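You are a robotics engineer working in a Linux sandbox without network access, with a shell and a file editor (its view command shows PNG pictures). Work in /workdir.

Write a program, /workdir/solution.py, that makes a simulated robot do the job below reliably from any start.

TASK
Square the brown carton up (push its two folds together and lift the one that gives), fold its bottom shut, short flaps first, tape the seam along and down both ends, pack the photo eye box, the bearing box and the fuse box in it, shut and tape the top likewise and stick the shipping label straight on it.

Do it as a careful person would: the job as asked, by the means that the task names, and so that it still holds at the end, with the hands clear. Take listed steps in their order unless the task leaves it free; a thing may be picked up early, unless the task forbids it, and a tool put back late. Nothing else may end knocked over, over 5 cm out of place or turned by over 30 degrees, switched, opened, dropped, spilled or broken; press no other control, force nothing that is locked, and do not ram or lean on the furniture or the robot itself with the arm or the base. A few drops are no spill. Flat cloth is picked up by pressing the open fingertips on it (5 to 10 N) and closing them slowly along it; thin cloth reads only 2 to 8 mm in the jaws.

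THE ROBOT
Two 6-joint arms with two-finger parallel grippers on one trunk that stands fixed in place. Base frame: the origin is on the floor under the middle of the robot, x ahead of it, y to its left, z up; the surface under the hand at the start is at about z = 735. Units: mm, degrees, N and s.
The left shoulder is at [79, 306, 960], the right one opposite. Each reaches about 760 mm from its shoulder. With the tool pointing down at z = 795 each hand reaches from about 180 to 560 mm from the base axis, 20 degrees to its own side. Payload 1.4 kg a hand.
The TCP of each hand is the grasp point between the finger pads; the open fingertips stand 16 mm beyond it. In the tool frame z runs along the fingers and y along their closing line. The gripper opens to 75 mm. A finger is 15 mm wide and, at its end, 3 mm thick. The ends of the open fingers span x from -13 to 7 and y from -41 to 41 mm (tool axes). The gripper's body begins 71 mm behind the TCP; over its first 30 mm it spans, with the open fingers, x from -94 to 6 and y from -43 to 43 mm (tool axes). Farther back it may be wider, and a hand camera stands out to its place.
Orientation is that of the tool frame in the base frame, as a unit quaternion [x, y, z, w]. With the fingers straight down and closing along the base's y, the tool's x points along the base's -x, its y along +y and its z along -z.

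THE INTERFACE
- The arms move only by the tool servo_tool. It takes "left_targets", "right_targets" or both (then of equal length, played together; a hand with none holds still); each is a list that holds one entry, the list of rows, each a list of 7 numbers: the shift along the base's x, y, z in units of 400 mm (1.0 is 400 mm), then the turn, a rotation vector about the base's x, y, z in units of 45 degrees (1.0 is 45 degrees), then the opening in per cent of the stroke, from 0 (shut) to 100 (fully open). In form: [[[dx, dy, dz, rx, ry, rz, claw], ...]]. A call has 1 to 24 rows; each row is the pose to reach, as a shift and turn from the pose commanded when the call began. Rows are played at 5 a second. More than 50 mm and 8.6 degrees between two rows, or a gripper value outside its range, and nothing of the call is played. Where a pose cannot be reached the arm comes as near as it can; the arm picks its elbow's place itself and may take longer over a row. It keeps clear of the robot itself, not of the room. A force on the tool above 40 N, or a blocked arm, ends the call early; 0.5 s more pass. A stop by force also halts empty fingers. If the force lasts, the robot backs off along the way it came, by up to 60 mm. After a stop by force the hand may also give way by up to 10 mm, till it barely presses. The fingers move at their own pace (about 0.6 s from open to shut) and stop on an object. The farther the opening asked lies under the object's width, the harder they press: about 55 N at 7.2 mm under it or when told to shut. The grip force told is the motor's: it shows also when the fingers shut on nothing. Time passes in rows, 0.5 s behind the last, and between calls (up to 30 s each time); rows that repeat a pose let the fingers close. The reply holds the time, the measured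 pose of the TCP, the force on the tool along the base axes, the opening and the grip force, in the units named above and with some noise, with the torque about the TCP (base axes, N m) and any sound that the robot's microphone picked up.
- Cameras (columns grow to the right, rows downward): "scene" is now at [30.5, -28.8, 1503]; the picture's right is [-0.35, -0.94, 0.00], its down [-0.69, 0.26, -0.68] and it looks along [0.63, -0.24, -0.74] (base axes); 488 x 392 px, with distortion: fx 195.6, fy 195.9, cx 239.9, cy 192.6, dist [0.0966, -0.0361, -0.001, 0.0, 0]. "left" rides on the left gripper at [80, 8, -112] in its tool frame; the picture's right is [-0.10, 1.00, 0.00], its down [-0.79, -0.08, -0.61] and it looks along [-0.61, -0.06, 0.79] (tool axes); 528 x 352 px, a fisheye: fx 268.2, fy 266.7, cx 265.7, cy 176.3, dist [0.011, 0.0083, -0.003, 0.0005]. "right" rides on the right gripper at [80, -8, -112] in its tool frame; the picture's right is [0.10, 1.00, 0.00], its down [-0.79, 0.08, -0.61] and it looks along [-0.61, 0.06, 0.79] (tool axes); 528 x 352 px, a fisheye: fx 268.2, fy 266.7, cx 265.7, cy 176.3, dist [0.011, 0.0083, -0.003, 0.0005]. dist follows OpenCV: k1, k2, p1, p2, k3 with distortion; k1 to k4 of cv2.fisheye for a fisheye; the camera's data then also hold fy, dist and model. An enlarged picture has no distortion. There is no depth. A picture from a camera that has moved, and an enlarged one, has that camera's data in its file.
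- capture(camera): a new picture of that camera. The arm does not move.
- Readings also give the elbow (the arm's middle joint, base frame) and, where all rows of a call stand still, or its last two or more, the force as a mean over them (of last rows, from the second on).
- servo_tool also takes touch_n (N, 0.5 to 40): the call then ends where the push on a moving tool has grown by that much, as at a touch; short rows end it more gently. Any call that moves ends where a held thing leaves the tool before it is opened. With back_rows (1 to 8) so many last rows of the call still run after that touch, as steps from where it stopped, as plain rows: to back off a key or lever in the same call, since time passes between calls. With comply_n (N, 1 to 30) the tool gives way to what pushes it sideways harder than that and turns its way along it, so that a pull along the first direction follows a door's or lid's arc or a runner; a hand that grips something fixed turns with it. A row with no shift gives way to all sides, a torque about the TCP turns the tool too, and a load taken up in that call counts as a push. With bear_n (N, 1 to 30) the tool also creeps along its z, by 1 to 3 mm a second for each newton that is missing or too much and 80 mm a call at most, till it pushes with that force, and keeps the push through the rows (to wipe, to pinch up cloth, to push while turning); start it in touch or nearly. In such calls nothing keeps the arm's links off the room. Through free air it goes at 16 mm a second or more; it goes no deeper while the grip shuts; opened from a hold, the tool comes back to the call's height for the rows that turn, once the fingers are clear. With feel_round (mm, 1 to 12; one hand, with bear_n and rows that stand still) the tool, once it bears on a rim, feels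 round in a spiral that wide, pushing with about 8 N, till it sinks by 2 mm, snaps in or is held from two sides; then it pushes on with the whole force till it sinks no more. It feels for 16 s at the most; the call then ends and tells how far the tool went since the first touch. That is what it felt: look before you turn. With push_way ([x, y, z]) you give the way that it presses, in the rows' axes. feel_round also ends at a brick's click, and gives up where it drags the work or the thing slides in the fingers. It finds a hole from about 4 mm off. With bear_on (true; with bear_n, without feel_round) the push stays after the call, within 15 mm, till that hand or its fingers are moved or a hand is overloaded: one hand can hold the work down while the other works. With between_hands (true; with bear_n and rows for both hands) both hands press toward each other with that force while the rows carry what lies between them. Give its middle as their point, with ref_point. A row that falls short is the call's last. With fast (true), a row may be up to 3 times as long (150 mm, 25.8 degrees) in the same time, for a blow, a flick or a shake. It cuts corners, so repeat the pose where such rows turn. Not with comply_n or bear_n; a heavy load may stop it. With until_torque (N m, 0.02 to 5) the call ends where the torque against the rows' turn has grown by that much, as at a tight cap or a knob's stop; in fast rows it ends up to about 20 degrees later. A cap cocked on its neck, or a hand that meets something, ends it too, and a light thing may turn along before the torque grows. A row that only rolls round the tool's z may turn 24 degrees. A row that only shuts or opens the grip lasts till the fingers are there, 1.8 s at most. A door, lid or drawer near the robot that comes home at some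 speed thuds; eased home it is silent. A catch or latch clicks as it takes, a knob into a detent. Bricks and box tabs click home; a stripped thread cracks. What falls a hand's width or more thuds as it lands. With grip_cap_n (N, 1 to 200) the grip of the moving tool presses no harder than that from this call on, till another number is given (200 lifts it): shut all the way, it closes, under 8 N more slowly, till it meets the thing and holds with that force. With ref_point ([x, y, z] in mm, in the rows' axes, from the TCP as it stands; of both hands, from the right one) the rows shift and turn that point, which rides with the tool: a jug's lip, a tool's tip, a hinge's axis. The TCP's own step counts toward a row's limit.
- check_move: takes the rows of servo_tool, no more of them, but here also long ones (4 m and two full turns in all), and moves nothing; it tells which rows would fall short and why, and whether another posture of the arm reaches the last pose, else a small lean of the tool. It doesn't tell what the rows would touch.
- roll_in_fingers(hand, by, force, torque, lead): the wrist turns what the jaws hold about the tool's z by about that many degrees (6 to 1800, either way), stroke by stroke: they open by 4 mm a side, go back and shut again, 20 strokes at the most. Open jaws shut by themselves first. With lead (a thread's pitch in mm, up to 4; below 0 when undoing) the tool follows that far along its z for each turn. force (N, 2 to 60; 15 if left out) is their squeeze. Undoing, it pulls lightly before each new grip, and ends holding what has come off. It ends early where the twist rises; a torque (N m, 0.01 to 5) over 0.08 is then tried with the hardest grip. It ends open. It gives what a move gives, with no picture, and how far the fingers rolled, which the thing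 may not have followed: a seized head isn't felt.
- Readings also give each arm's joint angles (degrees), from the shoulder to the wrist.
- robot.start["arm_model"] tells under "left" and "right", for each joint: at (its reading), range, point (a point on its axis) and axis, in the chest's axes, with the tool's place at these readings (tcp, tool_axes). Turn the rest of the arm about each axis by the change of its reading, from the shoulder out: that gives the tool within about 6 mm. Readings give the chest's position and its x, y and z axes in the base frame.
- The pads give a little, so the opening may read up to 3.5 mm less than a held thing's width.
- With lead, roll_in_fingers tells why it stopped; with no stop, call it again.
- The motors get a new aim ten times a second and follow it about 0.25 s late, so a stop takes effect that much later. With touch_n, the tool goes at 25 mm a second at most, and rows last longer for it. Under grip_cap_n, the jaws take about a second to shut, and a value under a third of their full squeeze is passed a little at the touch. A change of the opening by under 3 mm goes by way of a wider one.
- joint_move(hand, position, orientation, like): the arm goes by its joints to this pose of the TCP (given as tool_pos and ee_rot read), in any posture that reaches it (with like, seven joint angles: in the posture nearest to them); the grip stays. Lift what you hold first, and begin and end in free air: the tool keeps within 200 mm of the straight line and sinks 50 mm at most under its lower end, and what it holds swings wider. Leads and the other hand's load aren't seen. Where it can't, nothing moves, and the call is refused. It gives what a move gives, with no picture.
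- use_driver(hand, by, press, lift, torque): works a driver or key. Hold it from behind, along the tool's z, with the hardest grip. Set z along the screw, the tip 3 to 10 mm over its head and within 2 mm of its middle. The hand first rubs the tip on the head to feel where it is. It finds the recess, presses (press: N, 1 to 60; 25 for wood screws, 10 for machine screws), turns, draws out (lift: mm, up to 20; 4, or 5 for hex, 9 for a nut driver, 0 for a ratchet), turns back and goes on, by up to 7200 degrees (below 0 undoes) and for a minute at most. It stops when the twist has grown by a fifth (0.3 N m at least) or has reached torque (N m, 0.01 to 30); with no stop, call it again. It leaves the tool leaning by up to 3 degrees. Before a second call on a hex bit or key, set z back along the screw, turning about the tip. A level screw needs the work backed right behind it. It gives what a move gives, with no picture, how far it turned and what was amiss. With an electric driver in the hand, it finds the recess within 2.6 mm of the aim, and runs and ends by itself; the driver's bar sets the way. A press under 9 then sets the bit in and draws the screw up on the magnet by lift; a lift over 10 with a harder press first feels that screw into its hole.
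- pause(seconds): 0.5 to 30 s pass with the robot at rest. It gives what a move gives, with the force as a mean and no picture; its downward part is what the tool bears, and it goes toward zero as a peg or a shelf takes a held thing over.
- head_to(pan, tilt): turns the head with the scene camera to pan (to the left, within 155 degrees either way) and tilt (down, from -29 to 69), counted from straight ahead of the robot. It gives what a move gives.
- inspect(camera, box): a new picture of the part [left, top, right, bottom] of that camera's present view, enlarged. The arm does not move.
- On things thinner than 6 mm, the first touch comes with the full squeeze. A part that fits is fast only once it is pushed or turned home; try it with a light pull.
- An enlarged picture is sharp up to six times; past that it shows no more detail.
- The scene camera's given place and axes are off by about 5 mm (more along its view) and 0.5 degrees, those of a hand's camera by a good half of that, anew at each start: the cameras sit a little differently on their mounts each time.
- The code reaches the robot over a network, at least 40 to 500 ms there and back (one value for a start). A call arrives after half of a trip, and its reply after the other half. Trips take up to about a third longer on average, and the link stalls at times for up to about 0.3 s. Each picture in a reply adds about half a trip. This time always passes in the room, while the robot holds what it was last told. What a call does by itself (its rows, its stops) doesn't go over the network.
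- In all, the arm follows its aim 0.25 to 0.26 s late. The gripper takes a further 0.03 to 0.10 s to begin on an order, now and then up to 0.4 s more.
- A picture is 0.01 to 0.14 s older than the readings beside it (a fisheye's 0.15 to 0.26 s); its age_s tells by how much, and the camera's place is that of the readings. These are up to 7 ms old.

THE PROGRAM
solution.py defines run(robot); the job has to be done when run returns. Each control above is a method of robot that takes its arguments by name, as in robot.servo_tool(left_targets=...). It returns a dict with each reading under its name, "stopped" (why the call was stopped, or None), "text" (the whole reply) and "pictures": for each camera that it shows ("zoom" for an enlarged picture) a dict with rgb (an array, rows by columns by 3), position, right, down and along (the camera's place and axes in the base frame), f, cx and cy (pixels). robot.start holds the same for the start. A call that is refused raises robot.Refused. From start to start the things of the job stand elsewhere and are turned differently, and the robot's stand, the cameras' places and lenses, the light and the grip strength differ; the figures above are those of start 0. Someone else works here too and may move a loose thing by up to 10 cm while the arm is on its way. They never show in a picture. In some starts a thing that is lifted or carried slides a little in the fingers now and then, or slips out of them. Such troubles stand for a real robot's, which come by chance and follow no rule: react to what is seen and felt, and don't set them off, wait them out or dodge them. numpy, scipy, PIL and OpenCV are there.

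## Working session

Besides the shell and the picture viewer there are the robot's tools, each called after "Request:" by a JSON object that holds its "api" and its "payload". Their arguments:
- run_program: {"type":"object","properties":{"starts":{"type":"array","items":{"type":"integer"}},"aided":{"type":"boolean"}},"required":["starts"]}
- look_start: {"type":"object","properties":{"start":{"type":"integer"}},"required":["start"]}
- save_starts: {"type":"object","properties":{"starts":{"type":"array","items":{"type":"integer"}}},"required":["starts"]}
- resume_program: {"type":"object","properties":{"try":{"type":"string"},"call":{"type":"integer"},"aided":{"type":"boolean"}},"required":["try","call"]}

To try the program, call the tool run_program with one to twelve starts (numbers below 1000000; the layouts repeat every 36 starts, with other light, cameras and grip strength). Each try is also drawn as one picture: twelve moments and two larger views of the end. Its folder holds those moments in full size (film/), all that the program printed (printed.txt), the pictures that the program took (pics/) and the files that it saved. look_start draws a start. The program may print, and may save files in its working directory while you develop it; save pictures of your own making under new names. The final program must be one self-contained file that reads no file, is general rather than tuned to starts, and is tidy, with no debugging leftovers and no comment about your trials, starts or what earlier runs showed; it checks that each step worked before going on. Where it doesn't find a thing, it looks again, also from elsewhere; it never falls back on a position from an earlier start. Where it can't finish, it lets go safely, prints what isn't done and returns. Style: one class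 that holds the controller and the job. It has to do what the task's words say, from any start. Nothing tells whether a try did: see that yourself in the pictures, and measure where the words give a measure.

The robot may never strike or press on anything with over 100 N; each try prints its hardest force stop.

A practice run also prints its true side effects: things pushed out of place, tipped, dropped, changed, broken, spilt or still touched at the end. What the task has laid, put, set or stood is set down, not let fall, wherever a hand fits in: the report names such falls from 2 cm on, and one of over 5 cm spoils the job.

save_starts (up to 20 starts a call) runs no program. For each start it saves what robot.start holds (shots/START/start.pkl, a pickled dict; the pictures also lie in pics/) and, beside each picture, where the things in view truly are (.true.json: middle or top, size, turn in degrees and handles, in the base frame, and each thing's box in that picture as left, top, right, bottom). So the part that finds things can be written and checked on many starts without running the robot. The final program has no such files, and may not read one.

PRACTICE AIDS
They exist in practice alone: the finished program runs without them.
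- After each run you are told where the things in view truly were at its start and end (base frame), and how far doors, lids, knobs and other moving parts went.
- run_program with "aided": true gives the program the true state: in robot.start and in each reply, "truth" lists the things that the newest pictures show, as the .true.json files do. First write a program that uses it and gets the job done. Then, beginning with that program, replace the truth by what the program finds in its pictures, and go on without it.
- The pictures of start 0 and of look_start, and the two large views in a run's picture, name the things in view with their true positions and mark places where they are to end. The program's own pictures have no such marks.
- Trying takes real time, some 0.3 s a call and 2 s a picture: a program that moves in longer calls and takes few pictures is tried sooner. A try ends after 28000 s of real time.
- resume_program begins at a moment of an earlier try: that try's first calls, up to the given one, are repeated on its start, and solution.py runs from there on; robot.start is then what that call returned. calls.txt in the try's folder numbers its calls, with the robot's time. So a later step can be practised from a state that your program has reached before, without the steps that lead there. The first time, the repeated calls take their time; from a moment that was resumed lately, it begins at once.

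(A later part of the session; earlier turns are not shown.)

```bash
cd /workdir && cat src/g_job.py
```

```text
    # ------------------------------------------------------------ handling

    def retry(self, work, *arguments, tries=3):
        """Does a piece of work; if it fails, the hands let go and it begins again."""
        for left in range(tries, 0, -1):
            try:
                work(*arguments)
                break
            except (RuntimeError, self.robot.Refused):
                if left == 1:
                    raise
                self.doubt = 3.
                self.let_go()
        self.doubt = 0.

    def let_go(self):
        """Puts back what the hands hold, and takes them clear. A hand that can't move yet is tried again after the other."""
        carton, low = self.blocks(['carton']), [*SIDE]
        for hand in low * 2:
            if self.opening(hand) < 1.5:
                self.loads[hand] = EMPTY
            tip = self.tip(hand)
            over = [corners[7, 2] + 45 - tip[2, 3] for corners in carton if gap(origin(tip), corners) < 10]
            width = 0 if self.loads[hand].weight else min(75, self.opening(hand) + 12)
            if hand in low:
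                with suppress(RuntimeError, self.robot.Refused):
                    self.follow({hand: way(shift(z=np.array([0, max(60 * (tip[2, 3] < 1000), *over, 0)])) @ tip, width)})
                    low.remove(hand)
        for hand in sorted(SIDE, key=lambda hand: self.loads[hand].weight):
            with suppress(RuntimeError, self.robot.Refused):
                if self.loads[hand].weight:
                    self.set_down(hand, *self.returns[hand])
                self.stand_back(hands=[hand])
        self.cap = FIRM

    def grasp(self, hand, name, phases, load, width, cap):
        """Picks a thing up; width is what it measures between the fingers. Its home is kept till it is set down."""
        self.approach({hand: phases})
        offset = on_table(*self.confirm(hand, name)) @ inverse(on_table(*self.places[name]))
        _, down, shut, lift = (moved(offset, whole) for whole in phases)
        self.follow({hand: down})
        if length(self.miss(hand, down)) > 9:
            raise RuntimeError(f'the hand did not get round the {name}')
        self.cap = cap
        self.follow({hand: shut}, hold=5)
        if abs(self.opening(hand) - width) > 6:
            raise RuntimeError(f'the {name} is not in the fingers')
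        place = self.places.pop(name)
        home = self.homes.setdefault(name, place)
        back = on_table(*home) @ inverse(on_table(*place)) @ np.concatenate([lift.poses[::-1], shut.poses])
        self.loads[hand], self.returns[hand] = load, (name, leaving(back, down.widths[0]), home)
        self.follow({hand: lift})
        if abs(self.opening(hand) - width) > 6:
            raise RuntimeError(f'the {name} slipped')

    def set_down(self, hand, name, phases, place=None):
        """Sets down what the hand holds; place is where that then lies on the table. If it catches, it is tried to each side."""
        width, meant = self.opening(hand), phases
        self.approach({hand: [part(phases[0], slice(-1))]})
        for aside in (0, 8, -8):
            phases = [moved(shift(*aside * meant[0].poses[-1, :2, 0]), whole) for whole in meant]
            self.follow({hand: part(phases[0], slice(-3 if aside else -1, None))}, 8, 2)
            height = self.tip(hand)[2, 3] - meant[0].poses[-1, 2, 3]
            if height < 11:
                break
        if abs(self.opening(hand) - width) > 6:
            raise RuntimeError(f'the {name} slipped')
        if height > 42:
            raise RuntimeError(f'the {name} does not go down')
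        self.loads[hand] = EMPTY
        del self.homes[name]
        if place is not None:
            self.places[name] = place
        self.phase({hand: phases}, 1, hold=3)
        self.phase({hand: phases}, 2, 22, 0)
        self.cap = FIRM

    def clutter(self, name, frames):
        """The cost of a box's lying at these frames, for what is near it and the table's edges."""
        balls, radius = floor_balls(HULLS[name][0] * (1, 1.5, 1))
        edge = np.minimum(frames[..., 0, 3] - self.near, self.left - frames[..., 1, 3]).min(-1) - 45
        return self.hindrance(carry(frames, balls), radius, np.inf) + dread(edge, 8)

    def shift_box(self, name, drawback):
        """Carries a box to the spot on the table with the least drawback; if no hand gets round it, it is only pushed free."""
        self.stand_back()
        self.refind(name)
        grips, options = box_grips(name), []
        with self.reaching_for(name) as start:
            picks = [self.effort([(hand, picking(name, grip))], start) for hand, grip in grips]
            for k in np.argsort(picks)[:4]:
                hand, grip = grips[k]

                def cost(spots):
                    return (self.effort([(hand, putting(name, grip))], spots) + self.clutter(name, on_table(*spots.T)[:, None])
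                            + drawback(spots) + length(spots[:, :2] - HANDY) / 100)
                if picks[k] < 12:
                    spot, total = search(cost, (self.near + 110, 100, start[2]), (90, 130, 120), 120)
                    options.append((total + picks[k], k, spot, self.plan(hand, picking(name, grip), start),
                                    self.plan(hand, putting(name, grip), spot)))
        if not options:
            return self.push_box(name)
        _, k, spot, pick, put = min(options)
        hand, grip = grips[k]
        self.grasp(hand, name, pick, box_load(name, grip), BOXES[name][1][1], GENTLE)
        self.set_down(hand, name, put, spot)

    def push_box(self, name):
        """Pushes a box to where a hand gets round it."""
        options = []
        with self.reaching_for(name) as start:
            for direction in range(0, 360, 90):
                spots = start + np.outer(range(30, 151, 20), (cos(start[2] + direction), sin(start[2] + direction), 0))
                picks = [self.effort([(hand, picking(name, grip))], spots) for hand, grip in box_grips(name)]
                gains = (np.min(picks, 0).clip(0, 30) + length(spots - start) / 40 + length(spots[:, :2] - HANDY) / 40
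                         + self.clutter(name, between(start, spots, (.4, .7, 1))))
                for hand in SIDE:
                    costs = gains + self.effort([(hand, pushing(name, direction))], start, spots)
                    options.append((costs.min() + self.doubt * self.random.random(), hand, direction, spots[costs.argmin()]))
            _, hand, direction, spot = min(options)
            phases = self.plan(hand, pushing(name, direction), start, spot)
        self.approach({hand: [urged(phases[0], 1)]}, 12)
        self.places[name] = spot

    def facing(self, yaw):
        """The carton's place, with that one of its two like directions that is nearer to yaw."""
        x, y, now = self.places['carton']
        self.places['carton'] = np.array([x, y, yaw + wrap(now - yaw, 180)])
        return self.places['carton']

    def slide(self, goal):
        """Slides the folded carton toward a place, with a fingertip of each hand on it."""
        start, hull = self.places['carton'], bounds(self.shape)
        points = block(np.linspace(hull[0, 0] + 28, hull[7, 0] - 28, 5), np.linspace(hull[0, 1] + 28, hull[7, 1] - 28, 4), [0])
        actions, choices = [sliding(x, y) for x, y, _ in points], []
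        apart = length(points[:, None] - points)
        lopsided = length((points[:, None] + points)[..., :2] / 2 - hull.mean(0)[:2])
        for share in np.array((1, .6, .3)) * min(1, 40 / (abs(goal[2] - start[2]) + .1)):
            stop = start + share * (goal - start)
            left, right = (np.array([self.rate(hand, action, start, stop).min() for action in actions]) for hand in SIDE)
            leftward = (lambda ys: ys[:, None] - ys)(carry(between(start, stop, [.5])[0], points)[:, 1])
            costs = left[:, None] + right + dread(apart - 60, 40) + dread(leftward - 110, 20) + lopsided / 12 + 12 * (1 - share)
            choices.append((costs.min(), share, stop, np.unravel_index(costs.argmin(), costs.shape)))
        _, _, stop, chosen = min(choices)
        self.approach({hand: [urged(*self.plan(hand, actions[k], start, stop), 2.3)] for hand, k in zip(SIDE, chosen)}, 14)
        self.places['carton'] = stop

    def drag(self, goal):
        """Drags the open carton toward a place by one of its long flaps."""
        start, action = self.places['carton'], dragging(self.middle)
        stops = np.vstack([goal, *(start + share * (goal - start) + block((0, -30), (0, -45, 45), [0]) for share in (.75, .5, .3))])
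        costs = np.array([self.effort([(hand, action)], start, stops) for hand in SIDE])
        costs += self.crowding(bounds(self.shape), start, stops) + 16 * labour(goal - stops) / labour(goal - start)
        side, k = np.unravel_index(costs.argmin(), costs.shape)
        hand, stop = [*SIDE][side], stops[k]
        plans = {hand: self.plan(hand, action, start, stop)}
        self.approach(plans)
        self.cap = GENTLE
        self.phase(plans, 1, hold=5)
        if not 1 < self.opening(hand) < 9:
            raise RuntimeError('the flap is not in the fingers')
        self.follow({hand: urged(plans[hand][2], 1.5)}, 12, 2)
        self.places['carton'] = stop
        self.phase(plans, 3, hold=3)
        self.cap = FIRM
        self.phase(plans, 4, 25, 0)

    def shove(self, goal):
        """Takes the carton toward a place between both hands, whatever its flaps are like."""
        start = self.places['carton']
        motion = shift(), CARTON_WIDTH / 2 + BOARD, self.middle, self.middle, 0
        shares = np.array((1, .75, .5, .3)) * min(1, 35 / (abs(goal[2] - start[2]) + .1))
        stops = start + np.outer(shares, goal - start)
        stop = stops[np.argmin(self.effort(self.both(tipping, *motion), start, stops) - 16 * shares)]
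        self.squeeze(motion, stop, self.shape, friction=1)

    def squeeze(self, motion, goal, shape, friction=0):
        """Both hands squeeze the carton, carry out a motion that leaves it at goal in this shape, and let go."""
        plans = {hand: self.plan(hand, action, self.places['carton'], goal) for hand, action in self.both(tipping, *motion)}
        self.approach(plans)
        self.phase(plans, 1, 8, 2)
        if self.span() < 2 * motion[1] - 25:
            raise RuntimeError('the carton is not between the hands')
        self.follow({hand: urged(phases[2], friction) for hand, phases in plans.items()}, 15)
        self.places['carton'], self.shape = goal, shape
        self.phase(plans, 3, 12, 0)

    def bring(self, works, yaw, move, wishes=lambda places: 0):
        """Moves the carton, and boxes that are in the way, till works cost little; it is to point about at yaw."""
        hull = bounds(self.shape)
        for content in range(2, 11):
            start = self.places['carton']

            def cost(places, boxes=3):
                return (self.effort(works, places, boxes=boxes) + wishes(places) + self.crowding(hull, start, places, boxes)
                        + dread(50 - abs(places[:, 2] - yaw), 3))
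            goal, least = search(cost, (*start[:2], yaw), (60, 70, 14))
            if cost(start[None])[0] < least + content:
                goal = start
            total, blame = cost(goal[None], np.inf)[0], {}
            for name in set(BOXES) & set(self.places):
                place = self.places.pop(name)
                blame[name], self.places[name] = total - cost(goal[None], np.inf)[0], place
            if max([0, *blame.values()]) > 4 + content:
                self.retry(self.shift_box, max(blame, key=blame.get), self.intrusion(works, hull, start, goal))
            elif goal is start:
                return
            else:
                move(goal)
            self.measure()

    def intrusion(self, works, hull, start, goal):
        """The drawback of a box at any spots, for the carton's way to goal and for the hands at their works there."""
        floor, radius = floor_balls(hull)
        balls = [(middle, radius) for middle in carry(between(start, goal, (.5, .75, 1)), floor).reshape(-1, 3)]
        for hand, action, *load in works:
            whole = chain(action[self.rate(hand, action, goal, None, *load, boxes=0).argmin()][1])
            for middles in hand_balls(on_table(*goal) @ whole.poses, whole.widths, np.vstack([FINGER_BALLS, HAND_BALLS])):
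                balls += zip(middles, np.r_[FINGER_BALLS[:, 3], HAND_BALLS[:, 3]])
        low = np.array([(*middle[:2], radius) for middle, radius in balls if middle[2] - radius < TABLE + 60])
        return lambda spots: dread((length(spots[:, None, :2] - low[:, :2]) - low[:, 2]).min(1) - 55, 20)

    def tip_over(self, motion, earlier, later, next_works):
        """Gives the carton a quarter turn, from one shape into another and to where the next works cost little."""
        if self.measure(earlier, later):
            return
        start, works, hull = self.places['carton'], self.both(tipping, *motion), bounds(earlier + later)
        goal = search(lambda places: self.effort(works, start, places) + self.effort(next_works, places, boxes=3)
                      + self.crowding(hull, start, places), start, (35, 45, 8))[0]
        self.squeeze(motion, goal, later)
        if self.measure(later, earlier):
            raise RuntimeError('the carton did not turn over')

    # ------------------------------------------------------------ the steps

    def both(self, action, *arguments):
        return [(hand, action(hand, *arguments)) for hand in SIDE]

    def span(self):
        return length(origin(self.tip('left')) - origin(self.tip('right')))

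    def clear_table(self):
        """Takes the boxes to the left, where the standing carton will not shut them in."""
        for name in [*BOXES] * 2:
            if name not in self.places or self.places[name][1] < 0:
                self.shift_box(name, lambda spots: dread(spots[:, 1] - 20, 35))

    def square_up(self):
        """Opens the carton and holds it beyond square, for so long that it springs back to square."""
        for height in (8.5, 10, 7, 9.3, 7.8, 11, 8.5):
            self.measure_corner()
            if 88.5 < self.corner < 98:
                return
            if self.corner < 10:
                self.shape = SHAPES['carton']
                self.bring(self.both(squaring, 'right', FLAT) + self.both(tipping, *STAND_UP), -90, self.slide)
            pusher = 'right' if self.corner < 90 else 'left'
            corner = min(self.corner, 180 - self.corner)
            plans = {hand: self.plan(hand, action) for hand, action in self.both(squaring, pusher, corner, height)}
            self.approach(plans)
            if corner > 10:
                self.follow({hand: chain(phases[2:5]) for hand, phases in plans.items()}, 20, 0)
            elif not self.break_open(plans):
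                continue
            self.shape = lying_shape(80)
            self.phase(plans, 5, 12, 2)
            self.phase(plans, 6, 25, 0)
            self.phase({pusher: plans[pusher]}, 7, 10)
            self.reading = self.robot.pause(seconds=WALL_HOLD if pusher == 'right' else .5)
            self.phase({pusher: plans[pusher]}, 8, 18, 0)
        raise RuntimeError('the carton does not stay square')

    def break_open(self, plans):
        """Pushes the folds of the folded carton together and lifts one. If it does not give, the hands leave it."""
        self.phase(plans, 1, 4, 3)
        for hand in SIDE:
            if abs(self.tip(hand)[2, 3] - TABLE) < 6:
                self.touches[hand].append(self.bent_joints(hand))
                self.fit_arm(hand)
        self.follow({'left': plans['left'][2], 'right': part(plans['right'][0], [-1])}, 6)
        rise = self.trim('right', plans['right'][2], Z, .9)
        self.follow({'left': part(plans['left'][3], [0]), 'right': moved(rise, part(plans['right'][3], [0]))}, 10, 2)
        flat = self.span()
        if flat > CARTON_LENGTH + CARTON_WIDTH - 12:
            self.follow({'left': plans['left'][3], 'right': moved(rise, plans['right'][3])}, 10, 2)
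            self.phase(plans, 4, 6, 3)
            if 8 < flat - self.span() < 40:
                return True
            self.follow({hand: part(chain(phases[:5]), [14, 12, 10, 8, 6]) for hand, phases in plans.items()}, 15)
        self.follow({hand: part(chain(phases[:5]), [4, 3, 1, 0]) for hand, phases in plans.items()}, 15)
        return False

    def stand_up(self):
        self.tip_over(STAND_UP, lying_shape(self.corner), standing(UPSIDE_DOWN), self.both(creasing, UPSIDE_DOWN))

    def lay_on_end(self):
        self.facing(0)
        self.tip_over(LAY_ON_END, standing(UPSIDE_DOWN, SHUT, (SHUT, SHUT)), ON_END, self.both(tipping, *SET_UPRIGHT))

    def set_upright(self):
        self.tip_over(SET_UPRIGHT, ON_END, standing(UPRIGHT), [])
        self.middle = UPRIGHT

    def fold_short_flaps(self):
        self.measure()
        works = self.both(creasing, self.middle)
        self.facing(-90)
        self.bring(works, -90, self.drag)
        plans = {hand: self.plan(hand, action) for hand, action in works}
        self.approach(plans)
        self.phase(plans, 1, 15)
        self.reading = self.robot.pause(seconds=FLAP_HOLD)
        self.phase(plans, 2, 20, 0)
        if self.measure(standing(self.middle, SHUT), standing(self.middle)):
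            raise RuntimeError('the short flaps stay up')

    def choose_gun_grip(self):
        """The hand's pose on the gun, and the phases of taking it."""
        options = list(styles({33: 0, 27: 1, 40: 2, 47: 6}, {-45: 0, -65: 3, -90: 8}, {0: 0, 7: 2, 14: 5}))
        action = [(cost, taking(shift(z=GUN_REST) @ gun_grip(*style), 52, 100)) for cost, style in options]
        with self.reaching_for('tape gun') as place:
            best = self.choose(self.rate('right', action, place))
            return gun_grip(*options[best][1][:2]), self.plan('right', [action[best]], place)

    def tape_shut(self):
        """Folds the long flaps, holds them with the left hand and tapes them with the right."""
        self.facing(0)
        states = [*itertools.product((0, SPRUNG), repeat=2), (SHUT, SHUT)] if self.doubt else [(0, 0)]
        rests = states[self.measure(*(standing(self.middle, SHUT, state) for state in states))]
        self.stand_back(PARKED, ['right'])
        self.refind('tape gun')
        grip, _ = self.choose_gun_grip()
        seam, side = holding(self.middle)
        folds = [(hand, folding(hand, self.middle, rest)) for hand, rest in zip(SIDE, rests)]
        works = folds + [('left', seam), ('left', side), ('right', taping(self.middle, grip), gun_load(grip))]
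        works += self.both(tipping, *LAY_ON_END) * (self.middle == UPSIDE_DOWN)
        self.bring(works, 10, self.shove if any(rests) else self.drag)
        seam, side = self.plan('left', seam), self.plan('left', side)
        self.fold_long_flaps({hand: self.plan(hand, action) for hand, action in folds}, seam[0])
        grip, pick = self.choose_gun_grip()
        self.grasp('right', 'tape gun', pick, gun_load(grip), 22, FIRM)
        self.roll_tape(self.plan('right', taping(self.middle, grip), load=self.loads['right']), seam, side)
        self.stand_back(hands=['left'])
        self.set_down('right', *self.returns['right'])
        self.measure()
        if self.tape_cover() < .8:
            raise RuntimeError('the seam is not taped')
        self.laid = set()

    def fold_long_flaps(self, plans, hold):
        """Both hands fold a flap; then the left one goes on to hold both down."""
        self.approach(plans)
        self.phase(plans, 1, 9, 2)
        if max(length(self.miss(hand, plans[hand][1])) for hand in SIDE) > 18:
            raise RuntimeError('the long flaps do not shut')
        self.shape = standing(self.middle, SHUT, (SHUT, SHUT))
        self.reading = self.robot.pause(seconds=8.)
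        self.follow({'left': chain([plans['left'][2], hold])}, 15, 2)
        if abs(self.miss('left', hold)[2] - 3) > 8:
            raise RuntimeError('the long flaps do not lie flat')
        self.phase({'right': plans['right']}, 2, 22, 0)

    def roll_tape(self, tape, seam, side):
        """Runs the gun over the carton; the left hand gives way once the tape holds the flaps."""
        self.approach({'right': tape})
        tape[1] = moved(self.trim('right', part(tape[0], [-1]), 1, 4), tape[1])
        for k, hold in enumerate((seam[0], seam[0], side[0], side[0]), 1):
            if k == 3:
                self.follow({'left': chain([seam[1], hold])}, 15)
            if length(self.miss('left', hold)) > 25:
                raise RuntimeError('the left hand has slipped off the carton')
            if 'rip' in self.roll(tape[k], hold):
                self.laid.add(k)
            if k not in self.laid:
                raise RuntimeError('the tape does not run')
        any('snap' in self.roll(part(tape[5], [k]), side[0]) for k in range(len(tape[5].poses)))
        self.follow({'right': tape[6], 'left': side[1]}, 20)

    def roll(self, tape, hold):
        """The gun follows a way while the left hand holds the carton against it. Gives what was heard."""
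        self.heard = ''
        forces = hold.forces[-1] - .8 * tape.forces * (1, 1, 0)
        self.follow({'right': tape, 'left': way(hold.poses[-1], hold.widths[-1], forces)}, 11)
        return self.heard
```

```bash
cd /workdir && cat src/f_look.py src/h_pack.py
```

```text
    # ------------------------------------------------------------ looking

    def scene_view(self, picture):
        view = view_of(picture)
        return dict(view, pose=view['pose'] @ self.scene_error)

    def hand_view(self, hand):
        """A picture of a hand's camera; the arm must have been at rest."""
        picture = self.robot.capture(camera=hand)['pictures'][hand]
        return dict(view_of(picture), pose=self.tip(hand) @ self.mounts[hand] @ nudge(self.errors[hand][9:]))

    def turn_head(self, pan):
        self.reading = self.robot.head_to(pan=pan, tilt=56.)
        self.scene = self.scene_view(self.robot.capture(camera='scene')['pictures']['scene'])

    def zoom(self, point, size):
        """An enlarged picture, size mm wide, round a point."""
        whole = np.array(self.scene['light'].shape[::-1])
        half = size / 2 * self.scene['f'] / length(point - origin(self.scene['pose'])) * whole / whole[0]
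        middle = np.clip(project(self.scene, np.array(point, float)), half, whole - half)
        box = np.r_[middle - half, middle + half].astype(int).tolist()
        return self.scene_view(self.robot.inspect(camera='scene', box=box)['pictures']['zoom'])

    def overviews(self):
        """Views of the whole table, set after set: from the head, from the head turned, and from the hands."""
        for pan in (-15., -35., 10.):
            self.turn_head(pan)
            yield [self.scene, self.zoom((480, 130, TABLE), 800), self.zoom((520, -400, TABLE), 900)]
        self.stand_back()
        self.reading = self.robot.pause(seconds=1.)
        views = [self.hand_view(hand) for hand in SIDE]
        self.stand_back(PARKED)
        yield views

    def close_up(self, name, place, view=None):
        """Refines a thing's place in this or an enlarged picture. Gives the picture, or None if it is not there."""
        middle = carry(on_table(*place), bounds(SHAPES[name])).mean(0)
        view = view or self.zoom(middle, CLOSE_UP.get(name, 320))
        if name == 'leaflet':
            self.places[name] = np.array(place)
            return view
        if name == 'carton':
            opposite = (*(2 * middle[:2] - place[:2]), place[2] + 180)
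            place = min((settle(view, name, guess)[0] for guess in (place, opposite)), key=lambda guess: slot_light(view, guess))
        place, share = settle(view, name, place)
        if share > .45:
            self.places[name] = np.array([*place[:2], wrap(place[2])])
            return view

    def find(self, names):
        """Searches the table for these things, and gives a close picture of each."""
        self.stand_back(PARKED)
        found = {}
        for views in self.overviews():
            if not self.places:
                self.near, self.left = table_edges(self.scene)
            for name in set(names) - set(found):
                xs = 560 if name == 'leaflet' else 150, 1000
                scans = [scan(view, MARKS[name], xs, (-850, self.left), YAWS.get(name, range(0, 180, 6))) for view in views]
                (score, place), view = max(zip(scans, views), key=lambda pair: pair[0][0])
                view = score > .4 and (self.close_up(name, place) or view.get('model') == 'fisheye' and self.close_up(name, place, view))
                if view:
                    found[name] = view
            if len(found) == len(names):
                return found
        raise RuntimeError('not found: ' + ', '.join(set(names) - set(found)))

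    def hidden(self, name):
        """Whether the carton hides a thing from the head."""
        ray = np.linspace((*self.places[name][:2], TABLE), origin(self.scene['pose']), 60)
        return name != 'carton' and gap(ray, self.blocks(['carton'])[0]).min() < 25

    def refind(self, name):
        """Looks at a thing where it was, and searches for it if it has gone."""
        if name not in self.places or not (self.close_up(name, self.places[name]) or self.hidden(name)):
            self.find([name])

    def survey(self):
        """Finds everything, and from the things' known sizes how the head camera sits on its mount."""
        views = self.find(list(MARKS))
        del views['leaflet']

        def model(values):
            return [(dict(view, pose=view['pose'] @ nudge(values[:6])), placed(on_table(*place), SHAPES[name]))
                    for (name, view), place in zip(views.items(), values[6:].reshape(-1, 3))]
        start = np.concatenate([np.zeros(6), *(self.places[name] for name in views)])
        values = fit(model, start, [5, 7, 9, .5, .5, .5] + [30, 30, 10] * len(views), (8, 8, 4, 2, 2))[0]
        self.scene_error = self.scene_error @ nudge(values[:6])
        self.places.update(zip(views, values[6:].reshape(-1, 3)))

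    def view_points(self, hand, count=8):
        """Postures, as unlike as can be, in which a hand's camera sees much of what is on the table."""
        random, tries = np.random.default_rng(1), 3000
        carton = carry(on_table(*self.places['carton']), bounds(self.shape)).mean(0)
        others = np.mean([(*self.places[name][:2], TABLE) for name in (*BOXES, 'label')], 0)
        poses = (aim(random.uniform(-70, 70, tries) - 30 * SIDE[hand], random.uniform(-5, 45, tries))
                 @ turn(X, random.uniform(-35, 35, tries)) @ turn(Z, random.uniform(-50, 50, tries)))
        camera = (carton + (others - carton) * (.55 if hand == 'left' else .05) + random.normal(0, 20, (tries, 3))
                  - direct(poses, (-.35, 0, .94)) * random.uniform(280, 400, (tries, 1)))
        poses[:, :3, 3] = camera - direct(poses, origin(self.mounts[hand]))
        joints, frames, room = self.posture(hand, poses)
        middles, radii = self.arm_balls(frames, np.zeros(tries), np.vstack([FINGER_BALLS, HAND_BALLS]))
        margin = np.min([(gap(middles, corners) - radii).min(-1) for corners in self.blocks(self.places)], 0)
        margin = np.minimum(margin, self.body_margin(frames, middles, radii))
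        joints = joints[(room > 8) & (margin > 55) & (origin(poses)[:, 2] > TABLE + 120) & (poses[:, 2, 2] < -.55)][:150]
        chosen = joints[:1]
        while len(chosen) < count:
            chosen = np.vstack([chosen, joints[length((joints[:, None] - chosen) * (2, 1, 1, 1, 1, .7)).min(1).argmax()]])
        return chosen[np.argsort(chosen[:, 5])]

    def fit_arm(self, hand):
        """Fits the errors of an arm to where its camera was seen to be and where it touched the table."""
        joints, cameras, weights = map(np.array, zip(*self.sightings[hand]))
        usual = np.array([1, 1, 1, 5, 5, 3, 20, 20, 20, 2.5, 2.5, 4, .35, .35, .35])

        def misses(errors):
            poses = inverse(cameras) @ true_pose(hand, joints, errors) @ self.mounts[hand] @ nudge(errors[9:])
            heights = [(true_pose(hand, touch, errors)[2, 3] - TABLE - 1.2) / .3 for touch in self.touches[hand]]
            return np.concatenate([*(weight @ six_of(pose) for weight, pose in zip(weights, poses)), heights, errors / usual])
        self.errors[hand] = least_squares(misses, self.errors[hand], loss='soft_l1', f_scale=2).x

    def calibrate(self):
        """The arms are not where they read: each camera is located from the things in several postures."""
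        before = dict(self.places)
        shape = [piece for name in set(MARKS) - {'leaflet'} for piece in placed(on_table(*self.places[name]), SHAPES[name])]
        for hand in SIDE:
            self.sightings[hand] = []
            for joints in self.view_points(hand):
                self.travel({hand: np.r_[joints, 0]})
                self.reading = self.robot.pause(seconds=.5)
                pose, share, information = locate(self.hand_view(hand), shape)
                if share > .4:
                    doubt = 4 * inverse(information + 1e-6 * np.eye(6)) + np.diag(np.repeat((.7, .15), 3) ** 2)
                    self.sightings[hand].append((self.bent_joints(hand), pose, np.linalg.cholesky(inverse(doubt)).T))
            self.stand_back(PARKED, [hand])
        for name in ('carton', 'tape gun', *BOXES):
            self.refind(name)
        if length(self.places['carton'] - before['carton']) > 4 or min(map(len, self.sightings.values())) < 5:
            raise RuntimeError('the hands could not be located')
        for hand in SIDE:
            self.fit_arm(hand)

    def carton_looks(self):
        """Pictures of the carton, each with places to look for it: where it was, then all round, then from the side."""
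        place = self.places['carton']
        middle = carry(on_table(*place), bounds(self.shape)).mean(0)
        self.stand_back()
        yield self.zoom(middle, 620), place[None]
        self.stand_back(PARKED)
        for pan in (-15., -30.):
            self.turn_head(pan)
            yield self.zoom(middle, 900), place + block(range(-120, 121, 40), range(-120, 121, 40), (-40, -20, 0, 20, 40))

    @staticmethod
    def match(view, shape, guesses, angle):
        """The place and angle near these with which shape(values) suits a picture best, and the share of its outline met."""
        values = max(([*guess, angle] for guess in guesses), key=lambda values: agreement(view, shape(values)))
        values = climb(lambda values: agreement(view, shape(values)), values, (10, 10, 6, 8))[0]
        return fit(lambda values: [(view, shape(values))], values, [10] * 4, (16, 8, 4, 2, 2))[:2]

    def measure(self, *shapes):
        """Measures the carton, which may be askew, and tells which of these shapes it has; without any, it has kept its own."""
        shapes = shapes or [self.shape]
        for view, guesses in self.carton_looks():
            matches = [self.match(view, lambda values: placed(on_table(*values[:3]) @ shear(values[3]), shape), guesses, 0)
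                       for shape in shapes]
            best = int(np.argmax([share for _, share in matches]))
            if matches[best][1] > .35:
                self.places['carton'], self.shape, self.sight = matches[best][0][:3], shapes[best], view
                return best
        raise RuntimeError('the carton is not as it should be')

    def measure_corner(self):
        """Measures the lying carton and the angle between its walls."""
        def shape(values):
            return placed(on_table(*values[:3]), lying_shape(values[3]))
        for view, guesses in self.carton_looks():
            values, share = max((self.match(view, shape, guesses, corner) for corner in (8, 45, 90)), key=lambda pair: pair[1])
            if share > .35:
                self.places['carton'], self.corner = values[:3], max(values[3], FLAT)
                self.shape = lying_shape(self.corner)
                return
        raise RuntimeError('the carton is not as it should be')

    def confirm(self, hand, name):
        """Checks with the camera of the hand that has come for a thing that it still lies there, and where exactly."""
        self.reading = self.robot.pause(seconds=.5)
        view = self.hand_view(hand)
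        place, share, _ = fit(lambda values: [(view, placed(on_table(*values), SHAPES[name]))], self.places[name], (4, 4, 3), (8, 4, 2, 2))
        if share < .25:
            del self.places[name]
            raise RuntimeError(f'the {name} is no longer where it was')
        return place

    def on_top(self):
        return on_table(*self.places['carton']) @ shift(z=self.middle + HALF_HEIGHTS[0] + BOARD)

    def tape_cover(self):
        """The share of the seam that looks more deeply coloured than the card beside it, in the last picture of the carton."""
        points = carry(self.on_top(), block(range(-100, 101, 5), (-52, -7, 7, 52), [0]))
        depth = sample(self.sight['chroma'].real, project(self.sight, points)).reshape(-1, 4)
        return np.mean(depth[:, 1:3].min(1) - depth[:, ::3].min(1) > .2)

    def label_on_top(self):
        """The label's place on the carton in the last picture of that, or None."""
        def shape(values):
            return placed(self.on_top() @ shift(*values[:2], -FEEDER_HEIGHT) @ turn(Z, values[2]), LABEL)
        guesses = block(range(-40, 41, 10), range(-45, 46, 10), (-15, 0, 15))
        pale = np.clip(1 - self.sight['chroma'].real / .35, 0, 1)
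        scores = [cv2.mean(pale, paint(self.sight, shape(values)))[0] for values in guesses]
        view = dict(self.sight, tints={'white': pale})
        place = fit(lambda values: [(view, shape(values))], guesses[np.argmax(scores)], (10, 10, 10), (12, 8, 4, 2, 2))[0]
        return place if max(scores) > .6 else None

    def seen_inside(self, name):
        """Looks into the carton for a box, with the hand that gets over it best."""
        above = [(cost, [way(shift(z=230) @ aim(*style))]) for cost, style in styles(dict.fromkeys(range(0, 360, 30), 0), {0: 0, 20: 1})]
        hand = min(SIDE, key=lambda hand: self.effort([(hand, above)], self.places['carton']))
        self.approach({hand: self.plan(hand, above)})
        self.reading = self.robot.pause(seconds=.5)
        view = self.hand_view(hand)
        points = carry(on_table(*self.places['carton']), block(range(-105, 106, 5), range(-70, 71, 5), [35]))
        return (sample(tint(view, BOXES[name][0]), project(view, points)) > .5).sum() * 25 > 300

    @staticmethod
    def packing_options(name):
        """For each hand and grip that fit in the carton: both, the packing and the picking."""
        options = []
        for lean in (0, 6, -6, 12, -12, 18, -18, 24):
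            grips = [box_grip(name, lean, x) for x in (0, 8, -8, 16, -16)]
            fits = [(min(cost for cost, _ in action), k, action) for k, action in enumerate(packing(name, grip) for grip in grips) if action]
            if fits:
                _, k, action = min(fits)
                options += [(hand, grips[k], action, picking(name, grips[k])) for hand in SIDE]
        return options

    def pick_costs(self, name, options):
        with self.reaching_for(name) as place:
            return np.array([self.effort([(hand, pick)], place) for hand, _, _, pick in options])

    def place_for_packing(self):
        self.measure()
        options = {name: self.packing_options(name) for name in BOXES}
        picks = {name: np.minimum(self.pick_costs(name, options[name]), 10) for name in BOXES}

        def wishes(places):
            return sum(np.min([self.effort([(hand, action)], places, boxes=0) + pick
                               for (hand, _, action, _), pick in zip(options[name], picks[name])], 0) for name in BOXES)
        self.bring([], self.facing(-40)[2], self.drag, wishes)

    def pack(self, name):
        """Packs a box; one that no hand can take straight to the carton is first laid within reach."""
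        options = self.packing_options(name)
        for _ in range(4):
            self.measure()
            if name not in self.places and self.seen_inside(name):
                return
            self.refind(name)
            packs = np.array([self.effort([(hand, action)], self.places['carton']) for hand, _, action, _ in options])
            costs = packs + self.pick_costs(name, options)
            if costs.min() < packs.min() + 10:
                break
            hand, _, _, pick = options[packs.argmin()]
            self.shift_box(name, lambda spots: self.effort([(hand, pick)], spots))
        else:
            raise RuntimeError(f'the {name} is out of reach')
        hand, grip, action, pick = options[self.choose(costs)]
        with self.reaching_for(name) as place:
            pick = self.plan(hand, pick, place)
        self.grasp(hand, name, pick, box_load(name, grip), BOXES[name][1][1], GENTLE)
        self.set_down(hand, name, self.plan(hand, action))

    def label_options(self):
        """For the best grips and both halves of the top: the cost of peeling, the hand, the grip and the label's frame."""
        grips = [(cost, hand, label_grip(*style)) for hand in SIDE
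                 for cost, style in styles({0: 0, 20: .5, -20: .5, 38: 1.5, -38: 1.5, 52: 4, -52: 4}, {90: 0, -90: 0})]
        with self.reaching_for('label') as place:
            grips = [(cost + self.effort([(hand, peeling(grip))], place), hand, grip) for cost, hand, grip in grips]
        return [(*option, shift(0, side, UPRIGHT + HALF_HEIGHTS[0] + BOARD))
                for option in sorted(grips, key=lambda option: option[0])[:10] for side in (30, -30)]

    def lay_label(self):
        """One hand peels the label off and lays it on; the other holds its far end till the fingers are out."""
        def holder(hand, stick):
            return [corners for joints in self.posture(hand, chain(stick[2:]).poses[[0, -1]])[0] for corners in self.arm_blocks(hand, joints)]

        def wishes(places):
            pins = {hand: self.effort([(OTHER[hand], pinning(options[0][3] @ shift(y=-30))[::4])], places) for hand in SIDE}
            return np.min([cost + pins[hand] + self.effort([(hand, sticking(frame, grip))], places)
                           for cost, hand, grip, frame in options], 0)
        self.measure()
        if self.label_on_top() is not None:
            return
        self.refind('label')
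        options = self.label_options()
        self.facing(0)
        self.bring([], 0, self.shove, wishes)
        place, options, costs = self.places['carton'], self.label_options(), []
        for cost, hand, grip, frame in options:
            cost += self.effort([(hand, sticking(frame, grip))], place)
            if cost < 60:
                cost += self.rate(OTHER[hand], pinning(frame), place, blocks=holder(hand, self.plan(hand, sticking(frame, grip)))).min()
            costs.append(cost)
        _, hand, grip, frame = options[self.choose(costs)]
        with self.reaching_for('label') as place:
            peel = {hand: self.plan(hand, peeling(grip), place)}
        stick = {hand: self.plan(hand, sticking(frame, grip))}
        pin = {OTHER[hand]: self.plan(OTHER[hand], pinning(frame), blocks=holder(hand, stick[hand]))}
        self.approach(peel)
        self.phase(peel, 1, 10, 2)
        self.phase(peel, 2, hold=5)
        self.phase(peel, 3, 7)
        self.approach(stick)
        self.phase(stick, 1, 6, 2)
        self.approach(pin)
        self.phase(stick, 2, 6, 2)
        self.phase(stick, 3, hold=3)
        self.phase(stick, 4, 8)
        self.phase(pin, 1)
        self.measure()
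        if self.label_on_top() is None:
            raise RuntimeError('the label is not on the carton')

    def press_label(self):
        self.measure()
        place = self.label_on_top()
        if place is None:
            raise RuntimeError('the label is not on the carton')
        action = dabbing(shift(*place[:2], UPRIGHT + HALF_HEIGHTS[0] + BOARD) @ turn(Z, place[2]))
        hand = min(SIDE, key=lambda hand: self.effort([(hand, action)], self.places['carton']))
        self.approach({hand: self.plan(hand, action)}, 14)
        self.measure()
        place = self.label_on_top()
        if place is None or abs(place[2]) > 10:
            raise RuntimeError('the label does not lie straight')

    def steps(self):
        shut = [('fold the short flaps', self.fold_short_flaps), ('fold the long flaps and tape the seam', self.tape_shut)]
        return [('find the things', self.survey), ('locate the hands', self.calibrate), ('make room', self.clear_table),
                ('square the carton up', self.square_up), ('stand it bottom up', self.stand_up), *((f'{name} of the bottom', step) for name, step in shut),
                ('lay it on end', self.lay_on_end), ('set it upright', self.set_upright),
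                ('bring it within reach', self.place_for_packing),
                *((f'pack the {name}', lambda name=name: self.pack(name)) for name in BOXES),
                *((f'{name} of the top', step) for name, step in shut),
                ('lay the label on', self.lay_label), ('press the label on', self.press_label)]

    def run(self):
        steps = self.steps()
        try:
            while steps:
                self.retry(steps[0][1])
                del steps[0]
        except (RuntimeError, self.robot.Refused) as trouble:
            print(f'Stopped: {trouble}. Not done:', '; '.join(name for name, _ in steps))
            self.let_go()


def run(robot):
    Packer(robot).run()
```

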